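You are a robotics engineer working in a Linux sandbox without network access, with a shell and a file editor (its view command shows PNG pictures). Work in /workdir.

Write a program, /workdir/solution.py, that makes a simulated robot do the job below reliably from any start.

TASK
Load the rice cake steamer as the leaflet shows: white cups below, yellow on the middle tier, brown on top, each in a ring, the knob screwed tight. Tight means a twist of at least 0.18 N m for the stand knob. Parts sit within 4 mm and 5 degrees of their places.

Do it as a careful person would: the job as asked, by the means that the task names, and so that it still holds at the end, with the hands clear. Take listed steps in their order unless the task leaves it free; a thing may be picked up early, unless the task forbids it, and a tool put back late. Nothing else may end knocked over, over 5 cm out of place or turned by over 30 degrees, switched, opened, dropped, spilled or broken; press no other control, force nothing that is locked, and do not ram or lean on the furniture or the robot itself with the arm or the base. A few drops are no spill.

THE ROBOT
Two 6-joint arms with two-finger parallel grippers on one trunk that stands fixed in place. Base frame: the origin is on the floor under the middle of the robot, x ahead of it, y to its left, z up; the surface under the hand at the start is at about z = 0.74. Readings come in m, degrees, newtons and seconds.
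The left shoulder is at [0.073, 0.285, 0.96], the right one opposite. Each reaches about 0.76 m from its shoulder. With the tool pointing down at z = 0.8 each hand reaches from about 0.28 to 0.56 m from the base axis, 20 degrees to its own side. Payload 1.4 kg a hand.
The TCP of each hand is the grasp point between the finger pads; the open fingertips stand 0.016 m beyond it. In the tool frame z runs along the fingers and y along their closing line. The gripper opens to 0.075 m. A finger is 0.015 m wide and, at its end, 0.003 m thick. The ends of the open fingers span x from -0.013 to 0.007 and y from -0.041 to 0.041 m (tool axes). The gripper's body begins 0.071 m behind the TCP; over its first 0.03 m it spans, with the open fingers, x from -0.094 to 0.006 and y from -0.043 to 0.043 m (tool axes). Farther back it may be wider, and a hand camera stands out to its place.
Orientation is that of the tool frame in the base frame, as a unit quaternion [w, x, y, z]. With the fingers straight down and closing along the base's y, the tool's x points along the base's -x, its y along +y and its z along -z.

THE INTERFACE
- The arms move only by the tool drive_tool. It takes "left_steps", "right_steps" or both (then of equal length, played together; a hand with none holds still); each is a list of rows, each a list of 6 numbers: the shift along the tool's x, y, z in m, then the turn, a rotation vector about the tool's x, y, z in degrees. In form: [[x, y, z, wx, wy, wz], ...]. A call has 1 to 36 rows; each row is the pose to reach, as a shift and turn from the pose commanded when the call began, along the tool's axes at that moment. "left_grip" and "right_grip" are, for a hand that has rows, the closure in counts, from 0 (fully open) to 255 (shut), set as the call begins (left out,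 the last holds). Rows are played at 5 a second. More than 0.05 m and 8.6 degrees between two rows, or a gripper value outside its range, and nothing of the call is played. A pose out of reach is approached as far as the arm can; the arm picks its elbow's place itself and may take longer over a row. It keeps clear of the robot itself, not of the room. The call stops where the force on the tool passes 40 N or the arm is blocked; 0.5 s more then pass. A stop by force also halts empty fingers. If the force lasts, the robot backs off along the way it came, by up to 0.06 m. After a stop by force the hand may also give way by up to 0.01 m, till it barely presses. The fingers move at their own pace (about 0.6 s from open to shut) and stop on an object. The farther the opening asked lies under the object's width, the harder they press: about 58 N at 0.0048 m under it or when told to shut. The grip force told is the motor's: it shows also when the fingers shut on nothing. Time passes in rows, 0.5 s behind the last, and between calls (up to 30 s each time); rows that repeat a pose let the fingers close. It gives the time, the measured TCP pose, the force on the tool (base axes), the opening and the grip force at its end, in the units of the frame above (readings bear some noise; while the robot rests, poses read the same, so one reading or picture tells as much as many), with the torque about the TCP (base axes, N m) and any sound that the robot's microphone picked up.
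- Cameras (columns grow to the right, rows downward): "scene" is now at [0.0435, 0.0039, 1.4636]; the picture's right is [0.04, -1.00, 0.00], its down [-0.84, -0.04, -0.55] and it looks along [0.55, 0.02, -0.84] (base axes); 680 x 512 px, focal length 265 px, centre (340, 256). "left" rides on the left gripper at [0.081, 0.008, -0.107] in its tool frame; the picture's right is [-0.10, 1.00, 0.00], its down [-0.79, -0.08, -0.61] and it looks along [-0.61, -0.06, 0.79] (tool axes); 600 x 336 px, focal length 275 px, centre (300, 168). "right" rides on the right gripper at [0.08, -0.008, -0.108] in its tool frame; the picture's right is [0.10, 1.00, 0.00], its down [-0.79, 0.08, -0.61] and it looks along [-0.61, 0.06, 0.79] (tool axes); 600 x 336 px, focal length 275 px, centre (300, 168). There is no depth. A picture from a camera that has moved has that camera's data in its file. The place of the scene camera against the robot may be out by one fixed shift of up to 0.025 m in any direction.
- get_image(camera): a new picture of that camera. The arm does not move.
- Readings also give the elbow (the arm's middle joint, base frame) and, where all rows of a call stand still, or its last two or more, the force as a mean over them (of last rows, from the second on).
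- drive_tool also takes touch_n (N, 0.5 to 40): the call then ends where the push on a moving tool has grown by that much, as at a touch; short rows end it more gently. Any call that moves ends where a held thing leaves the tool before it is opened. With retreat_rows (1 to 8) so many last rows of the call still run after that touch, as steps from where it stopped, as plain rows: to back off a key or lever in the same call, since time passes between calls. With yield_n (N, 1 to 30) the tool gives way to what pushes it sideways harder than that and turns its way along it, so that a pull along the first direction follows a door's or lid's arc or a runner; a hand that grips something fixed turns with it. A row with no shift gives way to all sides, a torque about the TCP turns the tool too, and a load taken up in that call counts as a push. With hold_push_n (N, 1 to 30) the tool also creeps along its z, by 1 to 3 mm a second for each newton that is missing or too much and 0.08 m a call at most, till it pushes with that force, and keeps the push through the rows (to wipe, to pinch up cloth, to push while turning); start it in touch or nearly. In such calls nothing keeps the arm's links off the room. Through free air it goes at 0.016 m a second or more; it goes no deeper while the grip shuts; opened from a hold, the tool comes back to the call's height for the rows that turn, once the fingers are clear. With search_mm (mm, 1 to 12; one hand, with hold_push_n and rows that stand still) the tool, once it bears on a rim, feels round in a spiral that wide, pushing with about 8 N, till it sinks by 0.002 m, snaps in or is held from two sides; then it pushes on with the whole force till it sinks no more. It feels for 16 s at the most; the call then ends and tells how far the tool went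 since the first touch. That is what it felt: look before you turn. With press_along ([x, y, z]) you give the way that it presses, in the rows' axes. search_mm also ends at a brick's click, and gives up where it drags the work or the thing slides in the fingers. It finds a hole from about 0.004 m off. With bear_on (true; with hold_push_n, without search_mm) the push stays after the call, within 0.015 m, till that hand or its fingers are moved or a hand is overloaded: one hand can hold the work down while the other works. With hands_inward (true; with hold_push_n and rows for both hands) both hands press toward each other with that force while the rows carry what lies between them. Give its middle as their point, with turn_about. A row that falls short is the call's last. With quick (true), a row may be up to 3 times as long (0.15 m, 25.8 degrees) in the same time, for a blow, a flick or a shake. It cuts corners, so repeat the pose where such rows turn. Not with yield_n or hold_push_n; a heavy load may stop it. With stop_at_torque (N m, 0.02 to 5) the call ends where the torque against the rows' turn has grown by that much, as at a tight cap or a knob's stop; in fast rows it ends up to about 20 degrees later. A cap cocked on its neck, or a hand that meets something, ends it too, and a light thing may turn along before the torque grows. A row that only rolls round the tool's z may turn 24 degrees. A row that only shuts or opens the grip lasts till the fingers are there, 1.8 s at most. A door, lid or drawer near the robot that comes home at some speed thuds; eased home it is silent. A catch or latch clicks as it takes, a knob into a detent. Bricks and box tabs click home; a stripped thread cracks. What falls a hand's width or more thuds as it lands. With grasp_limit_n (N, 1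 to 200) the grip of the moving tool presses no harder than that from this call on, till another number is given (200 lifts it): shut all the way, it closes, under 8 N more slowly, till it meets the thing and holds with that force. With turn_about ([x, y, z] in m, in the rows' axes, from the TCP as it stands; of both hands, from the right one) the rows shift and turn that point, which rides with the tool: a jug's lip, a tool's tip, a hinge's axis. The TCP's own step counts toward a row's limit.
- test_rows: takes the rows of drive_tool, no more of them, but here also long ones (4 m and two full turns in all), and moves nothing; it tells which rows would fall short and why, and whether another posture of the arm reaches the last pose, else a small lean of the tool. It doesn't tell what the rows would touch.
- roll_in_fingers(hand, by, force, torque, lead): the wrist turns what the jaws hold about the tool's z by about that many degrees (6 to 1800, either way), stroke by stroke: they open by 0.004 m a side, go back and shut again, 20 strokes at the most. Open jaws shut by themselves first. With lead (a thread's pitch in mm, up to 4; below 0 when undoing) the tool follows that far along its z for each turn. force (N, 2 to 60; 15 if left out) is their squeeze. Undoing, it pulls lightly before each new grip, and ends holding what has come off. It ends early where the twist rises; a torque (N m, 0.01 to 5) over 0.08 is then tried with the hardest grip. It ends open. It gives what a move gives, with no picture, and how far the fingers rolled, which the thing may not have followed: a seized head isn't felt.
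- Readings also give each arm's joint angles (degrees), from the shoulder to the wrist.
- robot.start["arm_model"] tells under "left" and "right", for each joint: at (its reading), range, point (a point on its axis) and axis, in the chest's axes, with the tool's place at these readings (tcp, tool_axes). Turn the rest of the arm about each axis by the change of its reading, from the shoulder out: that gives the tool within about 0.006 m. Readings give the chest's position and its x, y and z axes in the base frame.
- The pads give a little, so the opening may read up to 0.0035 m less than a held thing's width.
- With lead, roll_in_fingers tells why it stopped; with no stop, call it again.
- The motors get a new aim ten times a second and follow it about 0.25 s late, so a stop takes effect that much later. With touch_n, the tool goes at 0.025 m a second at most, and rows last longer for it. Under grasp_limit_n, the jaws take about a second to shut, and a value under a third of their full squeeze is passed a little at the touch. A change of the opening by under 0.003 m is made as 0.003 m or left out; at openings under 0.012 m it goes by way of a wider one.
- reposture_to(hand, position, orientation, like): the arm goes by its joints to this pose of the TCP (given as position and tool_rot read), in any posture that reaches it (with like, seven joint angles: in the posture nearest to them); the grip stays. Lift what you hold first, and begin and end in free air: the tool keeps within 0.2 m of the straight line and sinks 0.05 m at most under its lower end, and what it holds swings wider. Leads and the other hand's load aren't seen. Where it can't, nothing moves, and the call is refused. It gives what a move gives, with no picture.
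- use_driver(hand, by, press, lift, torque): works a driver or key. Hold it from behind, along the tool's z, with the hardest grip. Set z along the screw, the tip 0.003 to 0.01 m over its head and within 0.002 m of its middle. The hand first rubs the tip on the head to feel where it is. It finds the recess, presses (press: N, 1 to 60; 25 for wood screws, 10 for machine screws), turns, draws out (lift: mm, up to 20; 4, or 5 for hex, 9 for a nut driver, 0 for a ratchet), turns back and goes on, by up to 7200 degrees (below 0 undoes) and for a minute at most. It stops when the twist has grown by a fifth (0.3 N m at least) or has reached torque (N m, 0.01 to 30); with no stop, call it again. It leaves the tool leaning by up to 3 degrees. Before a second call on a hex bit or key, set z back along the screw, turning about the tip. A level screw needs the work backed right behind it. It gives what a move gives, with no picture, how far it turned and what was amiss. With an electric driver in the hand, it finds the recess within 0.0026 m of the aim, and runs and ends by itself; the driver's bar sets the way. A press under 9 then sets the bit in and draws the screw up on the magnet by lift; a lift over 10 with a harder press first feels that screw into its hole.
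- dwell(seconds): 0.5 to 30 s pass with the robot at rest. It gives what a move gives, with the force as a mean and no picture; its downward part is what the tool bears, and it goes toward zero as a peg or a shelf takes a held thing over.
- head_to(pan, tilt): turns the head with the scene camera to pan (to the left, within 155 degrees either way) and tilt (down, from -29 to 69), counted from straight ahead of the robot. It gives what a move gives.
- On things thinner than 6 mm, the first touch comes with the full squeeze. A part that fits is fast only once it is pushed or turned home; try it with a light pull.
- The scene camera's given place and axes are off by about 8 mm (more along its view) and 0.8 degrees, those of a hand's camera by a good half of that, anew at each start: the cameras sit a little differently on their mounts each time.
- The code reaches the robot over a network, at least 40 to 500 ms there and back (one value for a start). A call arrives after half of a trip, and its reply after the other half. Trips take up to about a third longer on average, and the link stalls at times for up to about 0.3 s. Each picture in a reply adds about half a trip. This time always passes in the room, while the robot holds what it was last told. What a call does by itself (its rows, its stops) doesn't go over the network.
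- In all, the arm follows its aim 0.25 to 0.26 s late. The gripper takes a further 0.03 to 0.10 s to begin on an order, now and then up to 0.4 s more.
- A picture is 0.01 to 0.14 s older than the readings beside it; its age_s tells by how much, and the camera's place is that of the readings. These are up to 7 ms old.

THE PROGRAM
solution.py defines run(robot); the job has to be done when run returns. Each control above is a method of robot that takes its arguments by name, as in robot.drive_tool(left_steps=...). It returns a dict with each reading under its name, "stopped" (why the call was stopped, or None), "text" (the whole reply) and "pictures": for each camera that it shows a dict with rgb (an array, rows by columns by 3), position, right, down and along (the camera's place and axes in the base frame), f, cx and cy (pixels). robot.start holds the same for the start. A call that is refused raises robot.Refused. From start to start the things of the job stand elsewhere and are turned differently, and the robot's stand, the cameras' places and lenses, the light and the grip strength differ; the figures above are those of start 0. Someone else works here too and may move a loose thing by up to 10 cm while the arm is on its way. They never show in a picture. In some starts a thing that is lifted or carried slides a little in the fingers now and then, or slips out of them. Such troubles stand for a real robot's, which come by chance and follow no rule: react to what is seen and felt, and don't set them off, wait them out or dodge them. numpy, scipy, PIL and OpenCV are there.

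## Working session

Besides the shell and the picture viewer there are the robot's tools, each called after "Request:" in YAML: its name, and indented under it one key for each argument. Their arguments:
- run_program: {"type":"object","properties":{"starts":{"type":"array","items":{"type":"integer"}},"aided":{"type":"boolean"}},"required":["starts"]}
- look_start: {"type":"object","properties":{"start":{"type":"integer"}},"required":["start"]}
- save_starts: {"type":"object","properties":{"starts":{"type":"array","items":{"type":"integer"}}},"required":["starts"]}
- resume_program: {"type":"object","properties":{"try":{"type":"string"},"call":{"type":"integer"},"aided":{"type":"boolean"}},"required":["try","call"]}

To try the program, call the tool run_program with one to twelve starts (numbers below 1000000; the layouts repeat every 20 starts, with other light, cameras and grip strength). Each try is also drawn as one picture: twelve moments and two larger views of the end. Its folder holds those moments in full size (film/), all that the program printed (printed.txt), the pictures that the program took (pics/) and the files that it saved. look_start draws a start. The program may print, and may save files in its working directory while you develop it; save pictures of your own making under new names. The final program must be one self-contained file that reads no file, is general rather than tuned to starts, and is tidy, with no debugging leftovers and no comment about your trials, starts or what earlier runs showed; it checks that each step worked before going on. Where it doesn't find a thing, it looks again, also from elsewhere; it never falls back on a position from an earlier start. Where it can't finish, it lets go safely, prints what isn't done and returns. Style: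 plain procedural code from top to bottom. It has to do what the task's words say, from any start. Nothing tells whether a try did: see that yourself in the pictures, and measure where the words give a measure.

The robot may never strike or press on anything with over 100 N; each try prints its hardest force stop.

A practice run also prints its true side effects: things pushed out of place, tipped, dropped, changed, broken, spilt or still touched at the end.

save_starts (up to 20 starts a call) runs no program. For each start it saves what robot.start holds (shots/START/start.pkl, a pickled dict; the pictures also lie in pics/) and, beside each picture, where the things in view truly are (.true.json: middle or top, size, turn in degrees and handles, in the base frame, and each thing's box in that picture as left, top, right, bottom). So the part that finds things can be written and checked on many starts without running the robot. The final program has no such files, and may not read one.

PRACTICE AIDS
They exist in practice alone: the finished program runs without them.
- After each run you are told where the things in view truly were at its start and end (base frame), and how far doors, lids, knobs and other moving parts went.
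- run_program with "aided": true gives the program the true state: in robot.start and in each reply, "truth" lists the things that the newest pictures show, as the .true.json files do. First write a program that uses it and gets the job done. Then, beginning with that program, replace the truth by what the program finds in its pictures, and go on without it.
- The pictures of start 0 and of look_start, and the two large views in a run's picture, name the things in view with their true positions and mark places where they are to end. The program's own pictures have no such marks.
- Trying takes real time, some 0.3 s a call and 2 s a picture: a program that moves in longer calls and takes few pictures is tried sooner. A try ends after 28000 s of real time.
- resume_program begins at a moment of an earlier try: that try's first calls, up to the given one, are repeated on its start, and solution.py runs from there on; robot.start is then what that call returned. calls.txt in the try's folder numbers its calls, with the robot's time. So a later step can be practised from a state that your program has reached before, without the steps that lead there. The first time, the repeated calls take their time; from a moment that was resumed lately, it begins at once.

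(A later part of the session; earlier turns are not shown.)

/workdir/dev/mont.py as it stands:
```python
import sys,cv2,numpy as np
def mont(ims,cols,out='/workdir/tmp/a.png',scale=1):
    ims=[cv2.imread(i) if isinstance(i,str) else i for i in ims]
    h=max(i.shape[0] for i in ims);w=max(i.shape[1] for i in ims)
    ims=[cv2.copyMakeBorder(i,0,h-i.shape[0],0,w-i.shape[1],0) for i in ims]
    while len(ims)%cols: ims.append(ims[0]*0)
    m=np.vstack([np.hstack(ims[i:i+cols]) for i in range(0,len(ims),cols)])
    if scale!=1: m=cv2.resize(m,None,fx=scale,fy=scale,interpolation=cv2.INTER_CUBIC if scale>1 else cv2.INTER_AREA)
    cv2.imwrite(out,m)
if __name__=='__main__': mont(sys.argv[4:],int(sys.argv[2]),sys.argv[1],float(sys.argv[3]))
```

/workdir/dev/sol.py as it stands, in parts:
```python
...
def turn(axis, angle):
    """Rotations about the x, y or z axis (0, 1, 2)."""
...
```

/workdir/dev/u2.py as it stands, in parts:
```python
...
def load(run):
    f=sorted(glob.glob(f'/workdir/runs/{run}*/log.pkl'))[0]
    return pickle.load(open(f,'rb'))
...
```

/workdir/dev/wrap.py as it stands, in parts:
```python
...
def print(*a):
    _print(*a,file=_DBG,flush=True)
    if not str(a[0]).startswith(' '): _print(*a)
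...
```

Request:
run_program:
  starts: [176,162,177,163,179,178]
  aided: true

```text
start 176: the program ran to its end; ended at 1298 s after 679 calls; force stops 0; side effects: none; picture: runs/048_start176/film.png
truly, at the start (base frame, m): steamer stand middle [0.514, 0.096, 0.829], turned -90.0 degrees; white batter cup middle [0.4, -0.21, 0.764], turned 90.0 degrees; white batter cup middle [0.399, -0.05, 0.764], turned 90.0 degrees; white batter cup middle [0.59, -0.129, 0.764], turned 90.0 degrees; white batter cup middle [0.59, -0.209, 0.764], turned 90.0 degrees; steamer tier middle [0.568, 0.296, 0.771], turned -70.0 degrees; yellow batter cup middle [0.621, -0.278, 0.764], turned 77.0 degrees; yellow batter cup middle [0.537, -0.307, 0.764], turned 8.0 degrees; yellow batter cup middle [0.495, -0.129, 0.764], turned 90.0 degrees; yellow batter cup middle [0.473, -0.199, 0.764], turned -127.0 degrees; steamer tier middle [0.417, 0.43, 0.771], turned -50.0 degrees; brown batter cup middle [0.424, -0.31, 0.764], turned -169.0 degrees; brown batter cup middle [0.494, -0.049, 0.764], turned 90.0 degrees; brown batter cup middle [0.596, -0.06, 0.764], turned -73.0 degrees; brown batter cup middle [0.4, -0.13, 0.764], turned 90.0 degrees; stand knob middle [0.367, 0.039, 0.762], turned -167.0 degrees
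truly, at the end (base frame, m): steamer stand middle [0.513, 0.096, 0.829], turned -90.0 degrees; white batter cup middle [0.549, 0.06, 0.785], turned 95.0 degrees; white batter cup middle [0.475, 0.06, 0.785], turned 121.0 degrees; steamer tier middle [0.513, 0.096, 0.831], turned -89.0 degrees; yellow batter cup middle [0.55, 0.06, 0.827], turned -6.0 degrees; yellow batter cup middle [0.475, 0.06, 0.827], turned -99.0 degrees; steamer tier middle [0.512, 0.096, 0.873], turned -88.0 degrees; brown batter cup middle [0.547, 0.135, 0.869], turned -150.0 degrees; brown batter cup middle [0.476, 0.058, 0.869], turned 79.0 degrees; brown batter cup middle [0.473, 0.132, 0.869], turned -53.0 degrees; brown batter cup middle [0.55, 0.062, 0.869], turned 117.0 degrees; stand knob middle [0.513, 0.096, 0.906], turned -169.0 degrees
The steamer is loaded and its knob is tight.

start 162: the program ran to its end; ended at 1292 s after 670 calls; force stops 0; side effects: none; picture: runs/048_start162/film.png
truly, at the start (base frame, m): steamer stand middle [0.365, 0.053, 0.829], turned -90.0 degrees; white batter cup middle [0.232, -0.249, 0.764], turned -62.0 degrees; white batter cup middle [0.224, 0.08, 0.764], turned -98.0 degrees; white batter cup middle [0.44, -0.172, 0.764], turned 90.0 degrees; white batter cup middle [0.446, -0.275, 0.764], turned -169.0 degrees; steamer tier middle [0.42, 0.253, 0.771], turned -70.0 degrees; yellow batter cup middle [0.472, -0.363, 0.764], turned -91.0 degrees; yellow batter cup middle [0.345, -0.332, 0.764], turned 90.0 degrees; yellow batter cup middle [0.344, -0.404, 0.754], turned 22.0 degrees; yellow batter cup middle [0.348, -0.228, 0.764], turned 132.0 degrees; steamer tier middle [0.27, 0.388, 0.771], turned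 -50.0 degrees; brown batter cup middle [0.213, -0.367, 0.764], turned -13.0 degrees; brown batter cup middle [0.316, -0.118, 0.764], turned 178.0 degrees; brown batter cup middle [0.47, -0.093, 0.764], turned 175.0 degrees; brown batter cup middle [0.21, -0.167, 0.764], turned -144.0 degrees; stand knob middle [0.236, 0.182, 0.762], turned -102.0 degrees
truly, at the end (base frame, m): steamer stand middle [0.424, 0.056, 0.829], turned -90.0 degrees; white batter cup middle [0.387, 0.021, 0.785], turned -153.0 degrees; white batter cup middle [0.46, 0.02, 0.785], turned 173.0 degrees; steamer tier middle [0.424, 0.057, 0.873], turned -90.0 degrees; yellow batter cup middle [0.459, 0.019, 0.827], turned -104.0 degrees; steamer tier middle [0.424, 0.056, 0.831], turned 179.0 degrees; brown batter cup middle [0.459, 0.02, 0.869], turned -123.0 degrees; brown batter cup middle [0.46, 0.094, 0.869], turned -121.0 degrees; brown batter cup middle [0.385, 0.02, 0.869], turned -168.0 degrees; brown batter cup middle [0.388, 0.093, 0.869], turned -1.0 degrees; stand knob middle [0.424, 0.056, 0.906], turned -81.0 degrees; green napkin middle [0.538, -0.514, 0.763], its own corners [[0.553, -0.517, 0.741], [0.571, -0.41, 0.741], [0.506, -0.445, 0.754], [0.521, -0.633, 0.741]], 23% lying open
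shift 78 92 level 0 0 [0.365 0.052] aim [0.43  0.052] got [0.425 0.057] ease 0.90
The steamer is loaded and its knob is tight.

start 177: the program ran to its end; ended at 1215 s after 703 calls; force stops 0; side effects: none; picture: runs/048_start177/film.png
truly, at the start (base frame, m): steamer stand middle [0.515, 0.103, 0.829], turned -90.0 degrees; white batter cup middle [0.395, -0.225, 0.764], turned -67.0 degrees; white batter cup middle [0.367, 0.17, 0.764], turned -31.0 degrees; white batter cup middle [0.59, -0.122, 0.764], turned 90.0 degrees; white batter cup middle [0.59, -0.202, 0.764], turned 90.0 degrees; steamer tier middle [0.57, 0.303, 0.771], turned -70.0 degrees; yellow batter cup middle [0.582, -0.312, 0.764], turned -61.0 degrees; yellow batter cup middle [0.495, -0.282, 0.764], turned 90.0 degrees; yellow batter cup middle [0.495, -0.122, 0.764], turned 90.0 degrees; yellow batter cup middle [0.495, -0.202, 0.764], turned 90.0 degrees; steamer tier middle [0.42, 0.438, 0.771], turned -50.0 degrees; brown batter cup middle [0.346, -0.314, 0.764], turned -78.0 degrees; brown batter cup middle [0.363, -0.048, 0.764], turned 28.0 degrees; brown batter cup middle [0.662, -0.065, 0.764], turned -91.0 degrees; brown batter cup middle [0.368, -0.136, 0.764], turned -98.0 degrees; stand knob middle [0.367, 0.269, 0.762], turned -113.0 degrees
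truly, at the end (base frame, m): steamer stand middle [0.571, 0.065, 0.829], turned -92.0 degrees; white batter cup middle [0.533, 0.029, 0.785], turned -31.0 degrees; white batter cup middle [0.606, 0.028, 0.785], turned -57.0 degrees; white batter cup middle [0.536, 0.102, 0.785], turned -119.0 degrees; steamer tier middle [0.571, 0.065, 0.831], turned -87.0 degrees; yellow batter cup middle [0.535, 0.027, 0.827], turned 117.0 degrees; yellow batter cup middle [0.609, 0.031, 0.827], turned 115.0 degrees; steamer tier middle [0.57, 0.065, 0.873], turned -87.0 degrees; brown batter cup middle [0.534, 0.027, 0.869], turned -19.0 degrees; brown batter cup middle [0.61, 0.029, 0.869], turned 28.0 degrees; brown batter cup middle [0.53, 0.1, 0.869], turned -69.0 degrees; brown batter cup middle [0.604, 0.103, 0.869], turned -18.0 degrees; stand knob middle [0.636, 0.068, 0.867], turned -6.0 degrees
shift 42 57 level 0 0 [0.515 0.104] aim [0.58  0.104] got [0.574 0.104] ease 0.11
shift 57 70 level 0 0 [0.574 0.104] aim [0.532 0.121] got [0.528 0.123] ease 0.52
shift 212 225 level 0 4 [0.529 0.121] aim [0.589 0.096] got [0.583 0.101] ease -0.00
shift 225 241 level 0 4 [0.583 0.101] aim [0.541 0.118] got [0.53  0.119] ease 0.56
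shift 270 285 level 1 0 [0.53  0.118] aim [0.576 0.072] got [0.571 0.076] ease 0.03
shift 285 299 level 1 0 [0.571 0.076] aim [0.539 0.108] got [0.535 0.107] ease 0.58
shift 441 456 level 1 4 [0.534 0.107] aim [0.58  0.061] got [0.571 0.066] ease 0.40
Not done: the knob

start 163: the program ran to its end; ended at 1406 s after 715 calls; force stops 0; side effects: none; picture: runs/048_start163/film.png
truly, at the start (base frame, m): steamer stand middle [0.515, 0.053, 0.829], turned -90.0 degrees; white batter cup middle [0.4, -0.252, 0.764], turned 90.0 degrees; white batter cup middle [0.374, -0.036, 0.764], turned -165.0 degrees; white batter cup middle [0.59, -0.172, 0.764], turned 90.0 degrees; white batter cup middle [0.59, -0.252, 0.764], turned 90.0 degrees; steamer tier middle [0.57, 0.253, 0.771], turned -70.0 degrees; yellow batter cup middle [0.565, -0.342, 0.764], turned -155.0 degrees; yellow batter cup middle [0.49, -0.316, 0.764], turned -174.0 degrees; yellow batter cup middle [0.495, -0.172, 0.764], turned 90.0 degrees; yellow batter cup middle [0.482, -0.246, 0.764], turned -65.0 degrees; steamer tier middle [0.432, 0.486, 0.771], turned 22.0 degrees; brown batter cup middle [0.405, -0.36, 0.764], turned 78.0 degrees; brown batter cup middle [0.495, -0.092, 0.764], turned 90.0 degrees; brown batter cup middle [0.588, -0.08, 0.764], turned -99.0 degrees; brown batter cup middle [0.385, -0.177, 0.764], turned -26.0 degrees; stand knob middle [0.335, 0.23, 0.762], turned -168.0 degrees
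truly, at the end (base frame, m): steamer stand middle [0.574, 0.073, 0.829], turned -89.0 degrees; white batter cup middle [0.538, 0.035, 0.785], turned 113.0 degrees; white batter cup middle [0.611, 0.038, 0.785], turned -165.0 degrees; white batter cup middle [0.537, 0.108, 0.785], turned -33.0 degrees; steamer tier middle [0.574, 0.073, 0.831], turned -88.0 degrees; yellow batter cup middle [0.538, 0.035, 0.827], turned -112.0 degrees; yellow batter cup middle [0.612, 0.039, 0.827], turned 54.0 degrees; steamer tier middle [0.574, 0.074, 0.873], turned 4.0 degrees; brown batter cup middle [0.533, 0.108, 0.869], turned 177.0 degrees; brown batter cup middle [0.606, 0.113, 0.869], turned 145.0 degrees; brown batter cup middle [0.539, 0.033, 0.869], turned -87.0 degrees; brown batter cup middle [0.614, 0.04, 0.869], turned -18.0 degrees; stand knob middle [0.599, 0.075, 0.887], turned -101.0 degrees
shift 41 56 level 0 0 [0.515 0.053] aim [0.58  0.053] got [0.578 0.055] ease -0.03
shift 56 73 level 0 0 [0.578 0.055] aim [0.508 0.055] got [0.505 0.059] ease 0.53
shift 221 234 level 0 4 [0.504 0.058] aim [0.569 0.058] got [0.562 0.061] ease 0.07
shift 254 269 level 0 4 [0.563 0.06 ] aim [0.518 0.06 ] got [0.512 0.063] ease 0.58
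shift 299 314 level 1 0 [0.511 0.063] aim [0.576 0.063] got [0.57  0.066] ease 0.05
shift 314 327 level 1 0 [0.57  0.066] aim [0.525 0.066] got [0.52 0.07] ease 0.53
shift 484 502 level 1 4 [0.519 0.069] aim [0.584 0.069] got [0.573 0.075] ease 0.40
Not done: the knob

start 179: the program ran to its end; ended at 1477 s after 711 calls; force stops 0; side effects: none; picture: runs/048_start179/film.png
truly, at the start (base frame, m): steamer stand middle [0.53, 0.138, 0.829], turned -91.0 degrees; white batter cup middle [0.361, -0.156, 0.764], turned -121.0 degrees; white batter cup middle [0.284, 0.067, 0.764], turned 74.0 degrees; white batter cup middle [0.503, -0.314, 0.754], turned -179.0 degrees; white batter cup middle [0.535, -0.148, 0.764], turned 90.0 degrees; steamer tier middle [0.512, 0.357, 0.771], turned -70.0 degrees; yellow batter cup middle [0.535, -0.228, 0.764], turned 90.0 degrees; yellow batter cup middle [0.44, -0.228, 0.764], turned 90.0 degrees; yellow batter cup middle [0.416, -0.071, 0.764], turned 103.0 degrees; yellow batter cup middle [0.44, -0.148, 0.764], turned 90.0 degrees; steamer tier middle [0.361, 0.491, 0.771], turned -50.0 degrees; brown batter cup middle [0.295, -0.248, 0.764], turned -26.0 degrees; brown batter cup middle [0.439, 0.012, 0.764], turned 90.0 degrees; brown batter cup middle [0.634, -0.151, 0.754], turned -81.0 degrees; brown batter cup middle [0.344, -0.069, 0.764], turned 90.0 degrees; stand knob middle [0.272, 0.239, 0.762], turned -108.0 degrees
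truly, at the end (base frame, m): steamer stand middle [0.538, 0.109, 0.829], turned -91.0 degrees; white batter cup middle [0.573, 0.073, 0.785], turned -108.0 degrees; white batter cup middle [0.499, 0.073, 0.785], turned -127.0 degrees; steamer tier middle [0.538, 0.108, 0.831], turned -91.0 degrees; yellow batter cup middle [0.5, 0.071, 0.827], turned 125.0 degrees; yellow batter cup middle [0.573, 0.071, 0.827], turned 113.0 degrees; steamer tier middle [0.538, 0.109, 0.873], turned -91.0 degrees; brown batter cup middle [0.5, 0.074, 0.869], turned 43.0 degrees; brown batter cup middle [0.574, 0.145, 0.869], turned 126.0 degrees; brown batter cup middle [0.501, 0.147, 0.869], turned -48.0 degrees; brown batter cup middle [0.573, 0.073, 0.869], turned 120.0 degrees; stand knob middle [0.538, 0.109, 0.906], turned -156.0 degrees
no push [0.53  0.138]
no push [0.531 0.139]
no push [0.53  0.137]
shift 314 329 level 1 4 [0.529 0.137] aim [0.543 0.105] got [0.538 0.109] ease 0.80
no push [0.538 0.109]
no push [0.538 0.108]
The steamer is loaded and its knob is tight.

start 178: the program ran to its end; ended at 1670 s after 883 calls; force stops 0; side effects: none; picture: runs/048_start178/film.png
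truly, at the start (base frame, m): steamer stand middle [0.465, 0.053, 0.829], turned -90.0 degrees; white batter cup middle [0.297, -0.253, 0.764], turned 20.0 degrees; white batter cup middle [0.329, -0.069, 0.764], turned 74.0 degrees; white batter cup middle [0.54, -0.172, 0.764], turned 90.0 degrees; white batter cup middle [0.55, -0.259, 0.764], turned 121.0 degrees; steamer tier middle [0.52, 0.253, 0.771], turned -70.0 degrees; yellow batter cup middle [0.378, -0.363, 0.764], turned 81.0 degrees; yellow batter cup middle [0.462, -0.365, 0.764], turned 151.0 degrees; yellow batter cup middle [0.445, -0.172, 0.764], turned 90.0 degrees; yellow batter cup middle [0.476, -0.261, 0.764], turned -9.0 degrees; steamer tier middle [0.37, 0.388, 0.771], turned -50.0 degrees; brown batter cup middle [0.304, -0.345, 0.764], turned 158.0 degrees; brown batter cup middle [0.454, -0.102, 0.764], turned -142.0 degrees; brown batter cup middle [0.549, -0.081, 0.764], turned -93.0 degrees; brown batter cup middle [0.316, -0.163, 0.764], turned -16.0 degrees; stand knob middle [0.282, 0.119, 0.762], turned 113.0 degrees
truly, at the end (base frame, m): steamer stand middle [0.542, 0.128, 0.829], turned -91.0 degrees; white batter cup middle [0.506, 0.092, 0.785], turned -1.0 degrees; white batter cup middle [0.577, 0.091, 0.785], turned 104.0 degrees; steamer tier middle [0.542, 0.127, 0.831], turned -90.0 degrees; yellow batter cup middle [0.578, 0.091, 0.827], turned 121.0 degrees; yellow batter cup middle [0.504, 0.091, 0.827], turned 26.0 degrees; steamer tier middle [0.542, 0.128, 0.873], turned -90.0 degrees; brown batter cup middle [0.504, 0.165, 0.869], turned -154.0 degrees; brown batter cup middle [0.578, 0.092, 0.869], turned -119.0 degrees; brown batter cup middle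 [0.505, 0.092, 0.869], turned -76.0 degrees; brown batter cup middle [0.578, 0.164, 0.869], turned 83.0 degrees; stand knob middle [0.542, 0.128, 0.906], turned 42.0 degrees
shift 42 57 level 0 0 [0.465 0.053] aim [0.53  0.053] got [0.524 0.055] ease 0.26
shift 218 231 level 0 4 [0.524 0.054] aim [0.549 0.079] got [0.543 0.082] ease 0.16
shift 231 244 level 0 4 [0.543 0.082] aim [0.522 0.061] got [0.516 0.066] ease 0.47
shift 274 289 level 1 0 [0.518 0.066] aim [0.543 0.126] got [0.542 0.127] ease 0.51
no push [0.542 0.127]
no push [0.542 0.128]
no push [0.542 0.128]
The steamer is loaded and its knob is tight.
```

```bash
cd /workdir; for s in 177 163; do echo == $s; sed -n '/STEP fit_knob/,$p' runs/048_start$s/debug.txt | head -70; done; cat dev/t75.py dev/tr.py
```

```text
== 177
 STEP fit_knob t=1070 call 600
  [600] plan_stroke (array([27.8036, 40.    ,  0.    ]), array([-77.1964,  40.    ,   0.    ])) (0.0s)
  [600] plan_stroke (array([27.8036, 40.    ,  0.    ]), array([-77.1964,  40.    ,   0.    ])) (0.0s)
  [600] plan_stroke None (0.0s)
  [600] plan_move left knob [0.366 0.269 0.775] take [-6. 35.] leave [-25.  35.] ring post (0.0s)
  [603] see_again  True 0.52 [ 1.1  1.7 -0.1] lean 1.6
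  [606] see_again  True 0.49 [-0.3 -0.8 -1.3] lean 0.7
  [609] trim True n=3 from [ 2.7 -0.4] z 0.0 to [ 2.4 -0.2]
  [616] see_again held True 0.46 [ 0.7  0.8 -4.3] lean 2.1
  [616] see_top True [-0.2 -0.   0.5] -0.1
  [620] trim True n=3 from [0.9 1.7] z 8.9 to [ 0.4 -0.4]
  [622] sink n=2 off [ 3.8 -2.2  7.9]
  [625] see_again held True 0.47 [ 0.4 -0.1 -0.1] lean 1.1
  [629] see_again held True 0.48 [ 0.2 -0.1 -0.1] lean 0.2
  [629] see_top True [-0.   0.   0.5] -0.0
  [631] trim True n=1 from [-0.7 -1.4] z 6.5 to [0.2 0.3]
  [633] sink n=2 off [ 4.2 -2.   7.6]
  [636] see_again held True 0.47 [ 0.  0. -0.] lean 0.5
  [642] see_again held True 0.47 [ 0.2 -0.1 -0. ] lean 0.2
  [642] see_top True [ 0.2  0.6 -0.1] -0.1
  [648] trim True n=5 from [ 0.8 -0.5] z 8.1 to [ 0.3 -0.4]
  [650] sink n=2 off [ 2.5 -1.1  7.6]
  [652] see_again held True 0.47 [ 0.1 -0.  -0. ] lean 0.4
  [653] straight True off [-0.7  1.1 -7.8] room 30.2 (0.0s)
  [655] see_again held True 0.48 [-0.  0. -0.] lean 0.8
  [655] see_top True [ 0.7 -0.7 -0.5] 0.5
  [657] trim True n=1 from [0.7 1.5] z 8.1 to [0.4 0.4]
  [659] sink n=2 off [ 1.6 -1.8  7.4]
  [661] see_again held True 0.47 [ 0.1 -0.1 -0. ] lean 0.7
  [664] see_again held True 0.47 [ 0. -0. -0.] lean 0.1
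  [664] see_top True [-0.3 -0.4  0.1] -0.3
  [665] trim True n=0 from [ 0.2 -0.2] z 11.9 to [ 0.2 -0.2]
  [667] sink n=2 off [ 4.6 -1.8  7.6]
  [672] see_again held True 0.47 [ 0.1 -0.1 -0. ] lean 0.4
  [675] see_again held True 0.47 [-0.2  0.1  0.1] lean 0.3
  [675] see_top True [-0.3 -0.4  0.3] -0.1
  [676] trim True n=0 from [-0.5 -0.1] z 7.4 to [-0.5 -0.1]
  [678] sink n=2 off [ 2.2 -1.7  7.4]
  [682] see_again held True 0.46 [ 0.2 -0.1 -0.1] lean 0.7
  [686] see_again held True 0.46 [ 0.1 -0.1 -0. ] lean 0.3
  [686] see_top True [-0.6  1.4  0.3] -0.2
  [690] trim True n=3 from [-0.2 -2.7] z 10.2 to [ 0.3 -0.6]
  [692] sink n=2 off [ 6.9 -1.6 -2.2]
  [694] see_again held True 0.42 [ 0.1 -0.   0.1] lean 1.6
  [694] feel_for_post True (1.9s)
  [694] plan_stroke (array([27.832, 40.   ,  0.   ]), array([-77.168,  40.   ,   0.   ])) (0.0s)
  [701] screw_down 0.0 (0.0s)
Not done: the knob
== 163
 STEP fit_knob t=1304 call 655
  [655] plan_stroke (array([28.7577, 40.    ,  0.    ]), array([-76.2423,  40.    ,   0.    ])) (0.0s)
  [655] plan_stroke (array([28.7577, 40.    ,  0.    ]), array([-76.2423,  40.    ,   0.    ])) (0.0s)
  [655] plan_stroke None (0.0s)
  [655] plan_move left knob [0.335 0.23  0.775] take [-29.  35.] leave [-24.  35.] ring post (0.0s)
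  [658] see_again  True 0.50 [ 2.1 -0.4 -1.4] lean 1.5
  [659] straight True off [-6.5  1.5 -0.1] room 12.1 (0.0s)
  [661] see_again  True 0.54 [ 0.7 -0.1 -2.1] lean 1.0
  [664] trim True n=3 from [-2.2 -1.5] z 0.0 to [ 1.8 -1.2]
  [672] see_again held True 0.37 [ 0.1 -0.3 -0.1] lean 1.9
  [672] see_top True [ 1.3 -0.3 -1.5] 0.5
  [674] trim True n=1 from [-0.1  1.3] z 8.4 to [-0.7  0.4]
  [676] sink n=2 off [ 2.9 -0.3  8.7]
  [680] see_again held True 0.41 [ 0.2  0.  -0. ] lean 0.4
  [684] see_again held True 0.39 [-0.2  0.   0. ] lean 0.4
  [684] see_top True [-0.8 -0.3  1.2] -0.4
  [687] trim True n=2 from [-0.3  1.1] z 8.7 to [-0.3 -0.5]
  [689] sink n=2 off [2.1 0.2 8.4]
  [695] see_again held True 0.39 [-0.1  0.1  0. ] lean 0.6
  [698] see_again held True 0.37 [ 0.  -0.  -0.1] lean 1.1
  [698] see_top True [-0.2 -0.1  0.2] 0.1
  [702] trim True n=3 from [ 0.3 -1.2] z 6.8 to [-0.1 -1. ]
  [704] sink n=2 off [ 4.8 -0.6 -0.9]
  [706] see_again held True 0.39 [-0.4 -0.   0.2] lean 2.3
  [706] feel_for_post True (1.0s)
  [706] plan_stroke (array([28.7025, 40.    ,  0.    ]), array([-76.2975,  40.    ,   0.    ])) (0.0s)
  [713] screw_down 0.0 (0.0s)
Not done: the knob
from u2 import *
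import os,re
for d in sorted(glob.glob('/workdir/runs/03[458]*')):
    txt=open(d+'/debug.txt').read()
    m=re.search(r'\[(\d+)\] plan_stroke',txt);T=[(int(a),float(b)) for a,b in re.findall(r'\[(\d+)\] tighten (\S+)',txt)]
    if not m or not T: continue
    log=load(os.path.basename(d))['log'];a=int(m.group(1));b=next((c for c,t in T if t>0.2),T[-1][0])
    turned=0;prev=None;stops=[];tk=0;lastk=None
    for n,k,r,st in log[a:b]:
        if n!='drive_tool': continue
        h='left' if 'left_steps' in k else 'right'
        hd=pose_of(*read_place(r,h))[3]
        if prev is not None and r[h+'_finger_force']>20 and h+'_grip' not in k: turned+=wrap(prev-hd)
        prev=hd
        if r['stopped']: stops.append(int(turned))
    print(os.path.basename(d),'turned',int(turned),'stops',len(stops),stops[-3:],[t for c,t in T if t>0.12])
# tr.py run from to : per call, what moved
from u2 import *
L=load(sys.argv[1]);last={}
for i,(n,k,r,st) in enumerate(L['log']):
    T={(t['name'],tuple(t['centre']),t.get('tilt',0)) for t in r.get('truth',[])}
    new=[t for t in T if t not in last and not any(t[0]==u[0] and np.linalg.norm(np.subtract(t[1],u[1]))<0.0018 and abs(t[2]-u[2])<2 for u in last)]
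    last=dict.fromkeys([u for u in last if not any(u[0]==t[0] and np.linalg.norm(np.subtract(t[1],u[1]))<0.02 for t in new)]+new)
    if int(sys.argv[2])<=i+1<=int(sys.argv[3]) and n!='dwell' and (new or len(sys.argv)>4):
        h='left' if 'left_steps' in k or k.get('hand')=='left' else 'right'
        print(i+1,n[:5],h[0],len(k.get(h+'_steps',[])),r.get('time_s'),r.get(h+'_position'),r.get(h+'_opening'),r.get(h+'_finger_force'),[(t[0].replace(' batter cup',''),t[1],t[2]) for t in new],[l for l in r['text'].split('\n') if 'heard' in l or 'stopped' in l][:1])
```

```bash
cd /workdir/dev; cat > t93.py <<'E'
from u2 import *
for run,a,b in (('048_start177',612,702),('048_start163',668,714)):
    L=load(run);print(run)
    for i,(n,k,r,st) in enumerate(L['log']):
        if a<=i+1<=b and n!='dwell':
            T={t['name']:t for t in r.get('truth',[])}
            kn,s=T.get('stand knob'),T.get('steamer stand')
            if n=='drive_tool': print(i+1,len(k.get('left_steps',[])),k.get('left_grip'),np.round(r['left_position'],4),r['left_opening'],np.round(r['left_wrist_force'],1),kn and (kn['centre'],kn['tilt']),s and (s['centre'][:2],s['tilt']),np.round(r['left_joint angles'])[[0,1,3,4,5,6]])
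E
python3 t93.py
```

```text
048_start177
612 2 172 [0.361  0.2681 0.7713] 0.0285 [-0.2  0.5 -0.5] ([0.367, 0.269, 0.763], 0) ([0.571, 0.065], 0) [  7.  14. 154. -25.  91.   0.]
613 8 None [0.3615 0.2691 0.8165] 0.0285 [ 0.1  0.4 -2.3] ([0.367, 0.269, 0.807], 0) ([0.571, 0.065], 0) [  6.   2. 151. -10.  91.   0.]
614 20 None [0.5691 0.0578 0.9538] 0.0285 [-4.   2.  -2.5] ([0.576, 0.062, 0.938], 1) ([0.571, 0.065], 0) [26. 43. 56. 43. 90.  0.]
617 5 None [0.5691 0.0592 0.9468] 0.0285 [ 4.1 -1.4 -0.5] ([0.576, 0.063, 0.929], 2) ([0.571, 0.065], 0) [26. 40. 64. 36. 92. -0.]
618 5 None [0.569  0.0586 0.946 ] 0.0285 [-0.2  0.6 -0.1] ([0.576, 0.061, 0.929], 2) ([0.571, 0.065], 0) [26. 40. 64. 36. 92. -0.]
619 5 None [0.57   0.0608 0.9461] 0.0285 [ 0.4 -0.1  1.3] ([0.576, 0.062, 0.929], 2) ([0.571, 0.065], 0) [26. 40. 64. 36. 92. -0.]
620 5 None [0.5693 0.0588 0.9462] 0.0285 [-2.4  0.8 -1.6] ([0.576, 0.061, 0.929], 2) ([0.571, 0.065], 0) [26. 40. 64. 36. 92. -0.]
621 7 None [0.5706 0.0581 0.9363] 0.0285 [-5.1  2.1  3.3] ([0.577, 0.06, 0.922], 2) ([0.571, 0.065], 0) [26. 42. 64. 36. 92. -0.]
622 7 None [0.5723 0.0573 0.9359] 0.0285 [-4.3  2.6  5.7] ([0.578, 0.059, 0.922], 2) ([0.571, 0.065], 0) [26. 42. 63. 36. 92. -0.]
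626 5 None [0.569  0.0589 0.9524] 0.0285 [ 1.8 -1.1 -0.8] ([0.576, 0.062, 0.935], 2) ([0.571, 0.065], 0) [26. 42. 60. 40. 92. -0.]
630 5 None [0.5673 0.0572 0.9448] 0.0285 [ 2.9 -1.1  0.5] ([0.574, 0.061, 0.927], 2) ([0.571, 0.065], 0) [26. 40. 64. 36. 93.  0.]
631 5 None [0.5684 0.0598 0.9442] 0.0285 [ 0.8 -0.1  0.4] ([0.575, 0.062, 0.927], 2) ([0.571, 0.065], 0) [26. 40. 64. 36. 93.  0.]
632 7 None [0.5698 0.0591 0.9365] 0.0285 [-4.9  2.5  3.3] ([0.576, 0.062, 0.922], 2) ([0.571, 0.065], 0) [26. 42. 64. 36. 93.  0.]
633 7 None [0.5717 0.0583 0.9358] 0.0285 [-4.3  1.6  4.9] ([0.578, 0.061, 0.922], 2) ([0.571, 0.065], 0) [26. 42. 63. 36. 93.  0.]
637 6 None [0.5689 0.0601 0.9543] 0.0285 [ 0.2 -0.1 -1.5] ([0.574, 0.061, 0.937], 1) ([0.571, 0.065], 0) [26. 41. 60. 40. 92. -0.]
643 5 None [0.5724 0.0601 0.9465] 0.0285 [ 4.  -2.   0.1] ([0.578, 0.06, 0.929], 2) ([0.571, 0.065], 0) [26. 41. 63. 36. 92. -0.]
644 5 None [0.5681 0.0612 0.943 ] 0.0285 [ 0.   0.2 -0.7] ([0.574, 0.062, 0.927], 1) ([0.571, 0.065], 0) [26. 41. 63. 38. 92. -0.]
645 5 None [0.5735 0.0563 0.9461] 0.0285 [ 0.9 -0.9  0.1] ([0.58, 0.058, 0.929], 3) ([0.571, 0.065], 0) [26. 41. 63. 36. 92. -0.]
646 5 None [0.5697 0.0601 0.9433] 0.0285 [ 0.1  0.6 -0.5] ([0.576, 0.062, 0.927], 2) ([0.571, 0.065], 0) [26. 41. 63. 37. 92. -0.]
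647 5 None [0.5697 0.0599 0.9436] 0.0285 [-1.2  0.  -0.9] ([0.576, 0.062, 0.927], 2) ([0.571, 0.065], 0) [26. 41. 63. 37. 92. -0.]
648 5 None [0.5714 0.0587 0.9459] 0.0285 [-0.9  0.5  0. ] ([0.578, 0.061, 0.929], 2) ([0.571, 0.065], 0) [26. 41. 63. 36. 92. -0.]
649 7 None [0.5722 0.0591 0.9366] 0.0285 [-2.7  1.8  1.4] ([0.578, 0.061, 0.922], 2) ([0.571, 0.065], 0) [26. 42. 63. 36. 92. -0.]
650 7 None [0.5729 0.0584 0.9358] 0.0285 [-5.7  2.   5.8] ([0.579, 0.06, 0.922], 2) ([0.571, 0.065], 0) [26. 42. 62. 36. 92. -0.]
653 5 None [0.5703 0.0613 0.9479] 0.0285 [ 0.2 -0.7 -1.6] ([0.576, 0.062, 0.931], 1) ([0.571, 0.065], 0) [26. 42. 60. 40. 92. -0.]
656 5 None [0.5662 0.0606 0.9462] 0.0285 [ 3.7 -1.3  0.6] ([0.573, 0.064, 0.929], 2) ([0.571, 0.065], 0) [26. 39. 66. 35. 92. -0.]
657 5 None [0.5665 0.061  0.9452] 0.0285 [-0.1  0.1 -0.6] ([0.572, 0.063, 0.929], 2) ([0.571, 0.065], 0) [26. 39. 66. 35. 92. -0.]
658 7 None [0.5661 0.061  0.936 ] 0.0285 [-5.4  1.4  3.5] ([0.572, 0.063, 0.921], 1) ([0.571, 0.065], 0) [26. 40. 66. 35. 92. -0.]
659 7 None [0.5675 0.0601 0.9355] 0.0285 [-4.4  2.7  5.5] ([0.574, 0.062, 0.922], 1) ([0.571, 0.065], 0) [26. 41. 66. 35. 92. -0.]
662 5 None [0.566  0.0602 0.9522] 0.0285 [-2.2  1.3 -1.3] ([0.573, 0.064, 0.936], 1) ([0.571, 0.065], 0) [26. 40. 62. 39. 92. -0.]
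665 5 None [0.5717 0.0629 0.9488] 0.0285 [1.4 0.1 1.3] ([0.577, 0.063, 0.933], 2) ([0.571, 0.065], 0) [26. 40. 63. 36. 92. -0.]
666 7 None [0.5719 0.0605 0.9364] 0.0285 [-5.8  3.8  3.2] ([0.578, 0.063, 0.922], 2) ([0.571, 0.065], 0) [26. 42. 63. 36. 92. -0.]
667 7 None [0.5744 0.0598 0.936 ] 0.0285 [-2.6  0.9  5.8] ([0.58, 0.062, 0.922], 2) ([0.571, 0.065], 0) [26. 43. 62. 36. 92. -0.]
673 6 None [0.5705 0.0604 0.9559] 0.0285 [ 0.   0.  -2.1] ([0.577, 0.064, 0.938], 2) ([0.571, 0.065], 0) [26. 41. 60. 39. 92. -0.]
676 6 None [0.5668 0.0543 0.9457] 0.0285 [ 3.  -1.6 -0.5] ([0.574, 0.058, 0.928], 2) ([0.571, 0.065], 0) [26. 40. 64. 35. 92.  0.]
677 7 None [0.5682 0.0556 0.9362] 0.0285 [-5.2  1.6  3.5] ([0.574, 0.058, 0.921], 1) ([0.571, 0.065], 0) [26. 41. 64. 35. 92.  0.]
678 7 None [0.5691 0.0548 0.9357] 0.0285 [-5.8  1.6  6.2] ([0.575, 0.057, 0.921], 1) ([0.571, 0.065], 0) [26. 42. 63. 36. 92.  0.]
683 5 None [0.5698 0.0558 0.9574] 0.0285 [-0.6  0.6 -2.7] ([0.576, 0.058, 0.94], 1) ([0.571, 0.065], 0) [26. 42. 59. 40. 93.  0.]
687 6 None [0.5735 0.0573 0.9488] 0.0285 [ 3.8 -2.1  1.6] ([0.579, 0.058, 0.931], 2) ([0.571, 0.065], 0) [26. 42. 62. 37. 92. -0.]
688 5 None [0.5712 0.0592 0.9464] 0.0285 [-0.1  0.7 -0.6] ([0.578, 0.062, 0.93], 2) ([0.571, 0.065], 0) [26. 42. 62. 38. 93.  0.]
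689 5 None [0.5747 0.0566 0.9487] 0.0285 [ 1.2 -0.5  0.2] ([0.581, 0.06, 0.932], 3) ([0.571, 0.065], 0) [26. 42. 62. 36. 93.  0.]
690 5 None [0.5726 0.0575 0.9476] 0.0285 [ 0.1 -0.3 -0.4] ([0.58, 0.061, 0.931], 2) ([0.571, 0.065], 0) [26. 42. 62. 37. 93.  0.]
691 7 None [0.5744 0.0571 0.9363] 0.0285 [-5.1  2.3  3.3] ([0.581, 0.06, 0.922], 2) ([0.571, 0.065], 0) [26. 43. 61. 37. 93.  0.]
692 7 None [0.5787 0.0558 0.9269] 0.0285 [-1.7  0.4  3.3] ([0.585, 0.058, 0.912], 3) ([0.571, 0.065], 0) [26. 45. 60. 36. 93.  0.]
695 4 78 [0.5787 0.0558 0.9236] 0.0524 [-1.7  0.1 -0.8] ([0.636, 0.068, 0.867], 180) ([0.571, 0.065], 0) [26. 45. 60. 37. 93.  0.]
696 13 None [0.5649 0.0566 0.9243] 0.0524 [-4.   2.4 -0.3] ([0.636, 0.068, 0.867], 180) ([0.571, 0.065], 0) [ 32.  53.  44.  58. 124.  52.]
697 1 None [0.5661 0.0589 0.9255] 0.0524 [-1.5  0.3 -0.2] ([0.636, 0.068, 0.867], 180) ([0.571, 0.065], 0) [ 32.  53.  44.  58. 124.  52.]
698 2 255 [0.5669 0.0577 0.9268] 0.0068 [-1.4  1.1  0.2] ([0.636, 0.068, 0.867], 180) ([0.571, 0.065], 0) [ 32.  53.  44.  58. 124.  52.]
699 4 78 [0.5671 0.0575 0.9272] 0.0517 [ 2.1 -0.9  0.5] ([0.636, 0.068, 0.867], 180) ([0.571, 0.065], 0) [ 32.  53.  44.  58. 124.  52.]
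700 14 None [0.568  0.0614 0.9259] 0.0517 [ 2.8 -2.3 -0.4] ([0.636, 0.068, 0.867], 180) ([0.571, 0.065], 0) [26. 38. 75. 25. 91.  0.]
701 8 None [0.5691 0.061  0.9695] 0.0517 [ 0.8 -0.4 -1.3] ([0.636, 0.068, 0.867], 180) ([0.571, 0.065], 0) [25. 37. 66. 35. 91.  0.]
702 24 None [0.1317 0.5418 0.9897] 0.0517 [0.7 0.8 1. ] ([0.636, 0.068, 0.867], 180) ([0.571, 0.065], 0) [-72.  -1. 102.  72.  92.  -3.]
048_start163
668 8 None [0.3287 0.2334 0.8143] 0.0291 [ 0.2 -0.6 -1.5] ([0.336, 0.23, 0.805], 0) ([0.574, 0.073], 0) [ 10.  -3. 154.  -6.  80. -14.]
669 18 None [0.5735 0.0713 0.9514] 0.0291 [-2.9  1.9 -0.9] ([0.581, 0.072, 0.942], 1) ([0.574, 0.073], 0) [24. 44. 54. 45. 90.  2.]
673 6 None [0.5741 0.071  0.9397] 0.0291 [ 3.6 -1.3  0.5] ([0.582, 0.072, 0.928], 3) ([0.574, 0.073], 0) [24. 41. 64. 36. 91.  2.]
674 5 None [0.5741 0.0713 0.9384] 0.0291 [ 0.  -1.1  0.3] ([0.582, 0.072, 0.928], 3) ([0.574, 0.073], 0) [24. 41. 64. 36. 91.  2.]
675 7 None [0.5741 0.0724 0.9304] 0.0291 [-2.8  1.7  3.2] ([0.581, 0.072, 0.922], 2) ([0.574, 0.073], 0) [24. 42. 64. 36. 91.  2.]
676 7 None [0.5759 0.0718 0.93  ] 0.0291 [-4.   1.7  4.9] ([0.583, 0.071, 0.922], 2) ([0.574, 0.073], 0) [24. 42. 64. 36. 91.  2.]
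681 5 None [0.5743 0.0705 0.9482] 0.0291 [-2.7  0.9 -0.6] ([0.582, 0.071, 0.938], 2) ([0.574, 0.073], 0) [24. 42. 59. 41. 90.  1.]
685 6 None [0.5733 0.0706 0.9401] 0.0291 [ 3.9 -1.5  0.4] ([0.581, 0.072, 0.929], 3) ([0.574, 0.073], 0) [24. 41. 64. 36. 91.  1.]
686 5 None [0.5739 0.0711 0.9396] 0.0291 [ 0.8 -0.7 -0.2] ([0.581, 0.071, 0.929], 3) ([0.574, 0.073], 0) [24. 41. 64. 36. 91.  1.]
687 5 None [0.5734 0.0699 0.9396] 0.0291 [ 0.2  0.7 -0.9] ([0.581, 0.069, 0.929], 3) ([0.574, 0.073], 0) [24. 41. 64. 36. 90.  1.]
688 7 None [0.5734 0.0708 0.9305] 0.0291 [-2.7  0.9  4.2] ([0.581, 0.07, 0.922], 2) ([0.574, 0.073], 0) [24. 42. 64. 36. 90.  1.]
689 7 None [0.5747 0.0709 0.9296] 0.0291 [-6.7  2.6  6.1] ([0.582, 0.069, 0.922], 2) ([0.574, 0.073], 0) [24. 42. 64. 35. 90.  1.]
696 5 None [0.5733 0.0708 0.945 ] 0.0291 [-1.5  0.9 -1.4] ([0.581, 0.071, 0.934], 2) ([0.574, 0.073], 0) [24. 42. 60. 40. 91.  1.]
699 5 None [0.5775 0.0695 0.9386] 0.0291 [ 4.4 -2.4  0.8] ([0.584, 0.068, 0.927], 3) ([0.574, 0.073], 0) [24. 42. 63. 36. 90.  2.]
700 5 None [0.5744 0.0698 0.9352] 0.0291 [-0.5  0.9 -0.3] ([0.582, 0.069, 0.925], 2) ([0.574, 0.073], 0) [24. 42. 64. 36. 90.  2.]
701 5 None [0.5773 0.0696 0.9371] 0.0291 [-0.3  0.2  0.6] ([0.584, 0.068, 0.926], 3) ([0.574, 0.073], 0) [24. 42. 64. 35. 91.  2.]
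702 5 None [0.576  0.0685 0.9366] 0.0291 [ 0.6 -0.3 -0.2] ([0.584, 0.068, 0.926], 3) ([0.574, 0.073], 0) [24. 42. 64. 36. 90.  2.]
703 7 None [0.5766 0.069  0.9305] 0.0291 [-4.3  1.7  3.1] ([0.584, 0.068, 0.922], 2) ([0.574, 0.073], 0) [24. 42. 64. 35. 90.  2.]
704 7 None [0.58   0.0682 0.9211] 0.0291 [-2.6  1.5  4.2] ([0.587, 0.067, 0.912], 1) ([0.574, 0.073], 0) [24. 44. 63. 35. 90.  2.]
707 4 78 [0.58  0.068 0.917] 0.0521 [-0.8  0.6 -0.4] ([0.599, 0.075, 0.887], 76) ([0.574, 0.073], 0) [24. 44. 63. 35. 90.  2.]
708 13 None [0.5705 0.0679 0.9186] 0.0521 [-4.7  3.3 -1.3] ([0.599, 0.075, 0.887], 76) ([0.574, 0.073], 0) [ 31.  54.  44.  58. 123.  54.]
709 1 None [0.5723 0.0698 0.9215] 0.0521 [0.3 0.4 1. ] ([0.599, 0.075, 0.887], 76) ([0.574, 0.073], 0) [ 30.  54.  43.  58. 123.  54.]
710 2 255 [0.5722 0.07   0.9215] 0.0068 [-1.8  1.6 -0.1] ([0.599, 0.075, 0.887], 75) ([0.574, 0.073], 0) [ 30.  54.  43.  58. 123.  54.]
711 4 78 [0.5725 0.0702 0.9218] 0.0524 [-0.8  0.3 -0.9] ([0.599, 0.075, 0.887], 75) ([0.574, 0.073], 0) [ 30.  54.  43.  58. 123.  54.]
712 13 None [0.5708 0.0728 0.921 ] 0.0524 [ 3.3 -1.5  0.2] ([0.599, 0.075, 0.887], 75) ([0.574, 0.073], 0) [24. 38. 74. 26. 90.  2.]
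713 8 None [0.5704 0.073  0.9655] 0.0524 [-0.2  0.2 -1.3] ([0.599, 0.075, 0.887], 75) ([0.574, 0.073], 0) [24. 38. 65. 36. 89.  2.]
714 25 None [0.1158 0.5319 0.9896] 0.0524 [0.2 1.1 1.2] ([0.599, 0.075, 0.887], 75) ([0.574, 0.073], 0) [-76.  -1. 103.  74.  91.  -1.]
```

```bash
cd /workdir/dev; cat > t94.py <<'E'
from u2 import *
import re,os
out={}
for d in sorted(sum([glob.glob(f'/workdir/runs/{r}*') for r in sys.argv[1:]],[])):
    txt=open(d+'/debug.txt').read()
    if 'STEP fit_knob' not in txt: continue
    txt=txt[txt.index('STEP fit_knob'):]
    m=re.findall(r'plan_move (\w+) knob \[.*?\] take \[(.*?)\] leave \[(.*?)\] ring post',txt)
    end=re.search(r'\[(\d+)\] feel_for_post True',txt)
    if not m or not end: continue
    sinks=[(int(a),int(n),np.array(b.split(),float)) for a,n,b in re.findall(r'\[(\d+)\] sink n=(\d) off \[(.*?)\]',txt[:end.end()])]
    L=load(os.path.basename(d));log=L['log'];hand=m[-1][0];head,tilt=np.array(m[-1][2].split(),float)
    Rz=turn(2,head)[:2,:2];rows=[]
    for c,n,off in sinks:
        T={t['name']:t for t in log[c-n-1][2].get('truth',[])}
        T2={t['name']:t for t in log[c-1][2].get('truth',[])}
        if 'stand knob' in T and 'steamer stand' in T:
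            e=(np.array(T['stand knob']['centre'])-T['steamer stand']['centre'])[:2]@Rz*1000
            if np.linalg.norm(e)<30: rows.append('true %s n%d slid %s z %.0f'%(e.round(0),n,(off[:2]@Rz).round(1),off[2]))
    print(d[-12:],hand,'take',m[-1][1].split(),'leave %.0f %.0f'%(head,tilt),'|',' | '.join(rows[:1]+rows[1:][-1:]),len(rows))
E
python3 t94.py 034 038 043 047 048
```

```text
/034_start68 left take ['-62.', '10.'] leave -35 10 | true [2. 0.] n1 slid [-0.9  0. ] z -2 1
/034_start69 right take ['74.', '-15.'] leave 162 -15 | true [ 0. -1.] n1 slid [0.7 0.5] z -4 1
/034_start70 left take ['-35.', '15.'] leave -30 15 | true [-4.  0.] n2 slid [ 0.9 -0.5] z 6 1
/034_start71 left take ['-63.', '10.'] leave -37 10 | true [1. 1.] n1 slid [ 0.8 -1.2] z -2 1
/034_start72 left take ['-48.', '10.'] leave -7 10 | true [1. 0.] n1 slid [0.4 0.2] z -0 1
/034_start73 left take ['-47.', '5.'] leave -29 5 | true [-3.  1.] n2 slid [0.3 0.3] z 4 | true [0. 0.] n1 slid [ 1.4 -1.3] z -2 2
/034_start74 left take ['12.', '10.'] leave -21 10 | true [-2. -1.] n2 slid [ 0.1 -0.4] z 5 1
/034_start76 left take ['-48.', '20.'] leave -24 20 | true [1. 0.] n2 slid [-0.3 -0.1] z -2 1
/034_start77 left take ['6.', '20.'] leave -23 20 | true [0. 0.] n1 slid [0.7 1.5] z -2 1
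/034_start78 left take ['-54.', '15.'] leave -32 15 | true [-1. -1.] n1 slid [ 1.8 -0.6] z -1 1
/034_start79 left take ['-2.', '20.'] leave -19 20 | true [-3.  1.] n1 slid [1.9 0.3] z 1 1
038_start106 left take ['-17.', '25.'] leave -12 25 | true [4. 1.] n2 slid [1.1 0.3] z 9 | true [-0.  1.] n1 slid [1.9 0.1] z -0 4
038_start115 left take ['-20.', '25.'] leave -28 25 | true [ 2. -1.] n2 slid [-0.3 -0.6] z 0 1
038_start117 left take ['-6.', '20.'] leave -23 20 | true [-1. -1.] n1 slid [1.4 1.8] z -1 1
/038_start60 left take ['-52.', '30.'] leave -34 30 | true [ 2. -1.] n2 slid [ 1.1 -1.4] z 6 | true [-1. -1.] n1 slid [ 2.5 -1.1] z -1 3
/038_start70 left take ['-36.', '15.'] leave -30 15 | true [ 4. -0.] n2 slid [ 1.3 -0.6] z 7 | true [1. 0.] n1 slid [ 0.4 -0.8] z -0 4
/038_start74 left take ['12.', '10.'] leave -21 10 | true [-1.  1.] n1 slid [2.7 1.1] z -1 1
/038_start78 left take ['-54.', '15.'] leave -31 15 | true [2. 0.] n2 slid [-0.6  0.2] z -1 1
/038_start81 left take ['2.', '20.'] leave -13 20 | true [ 3. -0.] n2 slid [ 1.8 -1.4] z 8 | true [2. 0.] n2 slid [0.1 0.5] z -1 2
/038_start82 left take ['-87.', '15.'] leave -39 15 | true [ 1. -0.] n1 slid [0.1 0.3] z -1 1
/038_start83 left take ['-22.', '25.'] leave -28 25 | true [ 1. -0.] n2 slid [-0.9 -0.8] z -0 1
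/038_start87 left take ['69.', '5.'] leave -22 5 | true [ 2. -0.] n2 slid [0.7 0.2] z 7 | true [ 2. -0.] n2 slid [ 0.4 -0.2] z 7 2
/038_start90 left take ['-35.', '15.'] leave -30 15 | true [ 3. -1.] n2 slid [ 1.  -1.4] z 7 | true [2. 1.] n1 slid [-0.9 -1.4] z -0 2
043_start140 left take ['-52.', '30.'] leave -34 30 | true [0. 0.] n1 slid [ 1.1 -0.5] z -1 1
043_start141 left take ['2.', '20.'] leave -13 20 | true [ 2. -1.] n2 slid [-0.2  1. ] z -1 1
043_start142 left take ['-87.', '15.'] leave -39 15 | true [ 1. -0.] n1 slid [-0.6 -0.1] z 0 1
043_start143 left take ['-14.', '25.'] leave -29 25 | true [ 4. -0.] n2 slid [ 2.8 -0.6] z 7 | true [-1. -0.] n1 slid [ 1.6 -1.2] z 0 4
043_start144 left take ['67.', '5.'] leave -38 5 | true [ 2. -1.] n1 slid [-0.3  0.1] z 0 1
043_start145 left take ['-48.', '15.'] leave -21 15 | true [3. 0.] n2 slid [0.7 0.2] z 7 | true [0. 0.] n1 slid [ 0.3 -0.2] z -0 4
043_start146 left take ['-17.', '25.'] leave -12 25 | true [ 3. -1.] n2 slid [ 1.1 -0.6] z 8 | true [ 1. -1.] n1 slid [-0.3 -0.2] z -0 2
043_start147 left take ['70.', '5.'] leave -21 5 | true [2. 1.] n2 slid [ 0.7 -0.3] z 7 | true [-2.  0.] n1 slid [ 3.1 -1. ] z -1 4
043_start148 left take ['-62.', '10.'] leave -35 10 | true [ 1. -0.] n2 slid [ 0.8 -0.3] z 8 | true [2. 1.] n1 slid [-1.  -0.5] z -1 2
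043_start149 left take ['-78.', '-25.'] leave -136 -25 | true [1. 1.] n1 slid [-0.6 -0.2] z -1 1
043_start150 left take ['-35.', '15.'] leave -30 15 | true [ 4. -0.] n2 slid [ 0.4 -0.6] z 8 | true [-1.  0.] n1 slid [ 2.6 -0.2] z -1 4
047_start160 left take ['-52.', '30.'] leave -34 30 | true [1. 1.] n2 slid [-0.4 -1.4] z -1 1
047_start161 left take ['2.', '20.'] leave -13 20 | true [3. 1.] n2 slid [-1.5  0.1] z -0 1
047_start163 left take ['-22.', '25.'] leave -28 25 | true [1. 0.] n1 slid [-0.1 -0.4] z -0 1
047_start171 left take ['-63.', '10.'] leave -28 10 | true [ 3. -1.] n2 slid [ 0.9 -0.2] z 7 | true [ 1. -0.] n1 slid [0.2 0.5] z -0 4
047_start172 left take ['-48.', '10.'] leave -6 10 | true [3. 0.] n2 slid [ 0.7 -0.6] z 10 | true [ 1. -1.] n1 slid [ 0.1 -0.3] z 1 2
047_start173 left take ['-47.', '5.'] leave -29 5 | true [2. 0.] n2 slid [0.6 0.3] z 7 | true [2. 1.] n1 slid [-0.4 -1.4] z -0 2
047_start174 left take ['12.', '10.'] leave -21 10 | true [-1. -1.] n1 slid [1.2 1. ] z -1 1
047_start175 left take ['-20.', '25.'] leave -28 25 | true [ 3. -2.] n2 slid [ 0.9 -2.8] z 7 | true [2. 0.] n2 slid [-0.3 -0.4] z 7 2
047_start177 left take ['-6.', '20.'] leave -23 20 | true [ 2. -0.] n2 slid [-1.6  1.2] z -5 1
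047_start178 left take ['-39.', '20.'] leave -31 20 | true [1. 1.] n1 slid [-0.3 -0.4] z -1 1
047_start179 left take ['-25.', '20.'] leave -19 20 | true [2. 1.] n1 slid [-0.9  0.3] z -0 1
048_start162 left take ['-87.', '10.'] leave -34 10 | true [2. 1.] n1 slid [-0.9 -0.8] z 0 1
048_start163 left take ['-29.', '35.'] leave -24 35 | true [8. 2.] n2 slid [2.8 0.9] z 9 | true [11. -1.] n2 slid [4.6 1.4] z -1 3
048_start176 left take ['-48.', '20.'] leave -24 20 | true [1. 0.] n2 slid [-0.4 -2.3] z -1 1
048_start177 left take ['-6.', '35.'] leave -25 35 | true [ 6. -2.] n2 slid [ 4.4 -0.4] z 8 | true [10.  0.] n2 slid [6.9 1.5] z -2 7
048_start178 left take ['-24.', '25.'] leave -20 25 | true [2. 1.] n2 slid [ 1.1 -0.1] z 7 | true [2. 1.] n2 slid [-0.7  0.4] z 5 2
048_start179 left take ['-11.', '25.'] leave -22 25 | true [ 4. -1.] n2 slid [1.9 0.1] z 7 | true [0. 2.] n1 slid [ 0.3 -1.2] z -0 4
```

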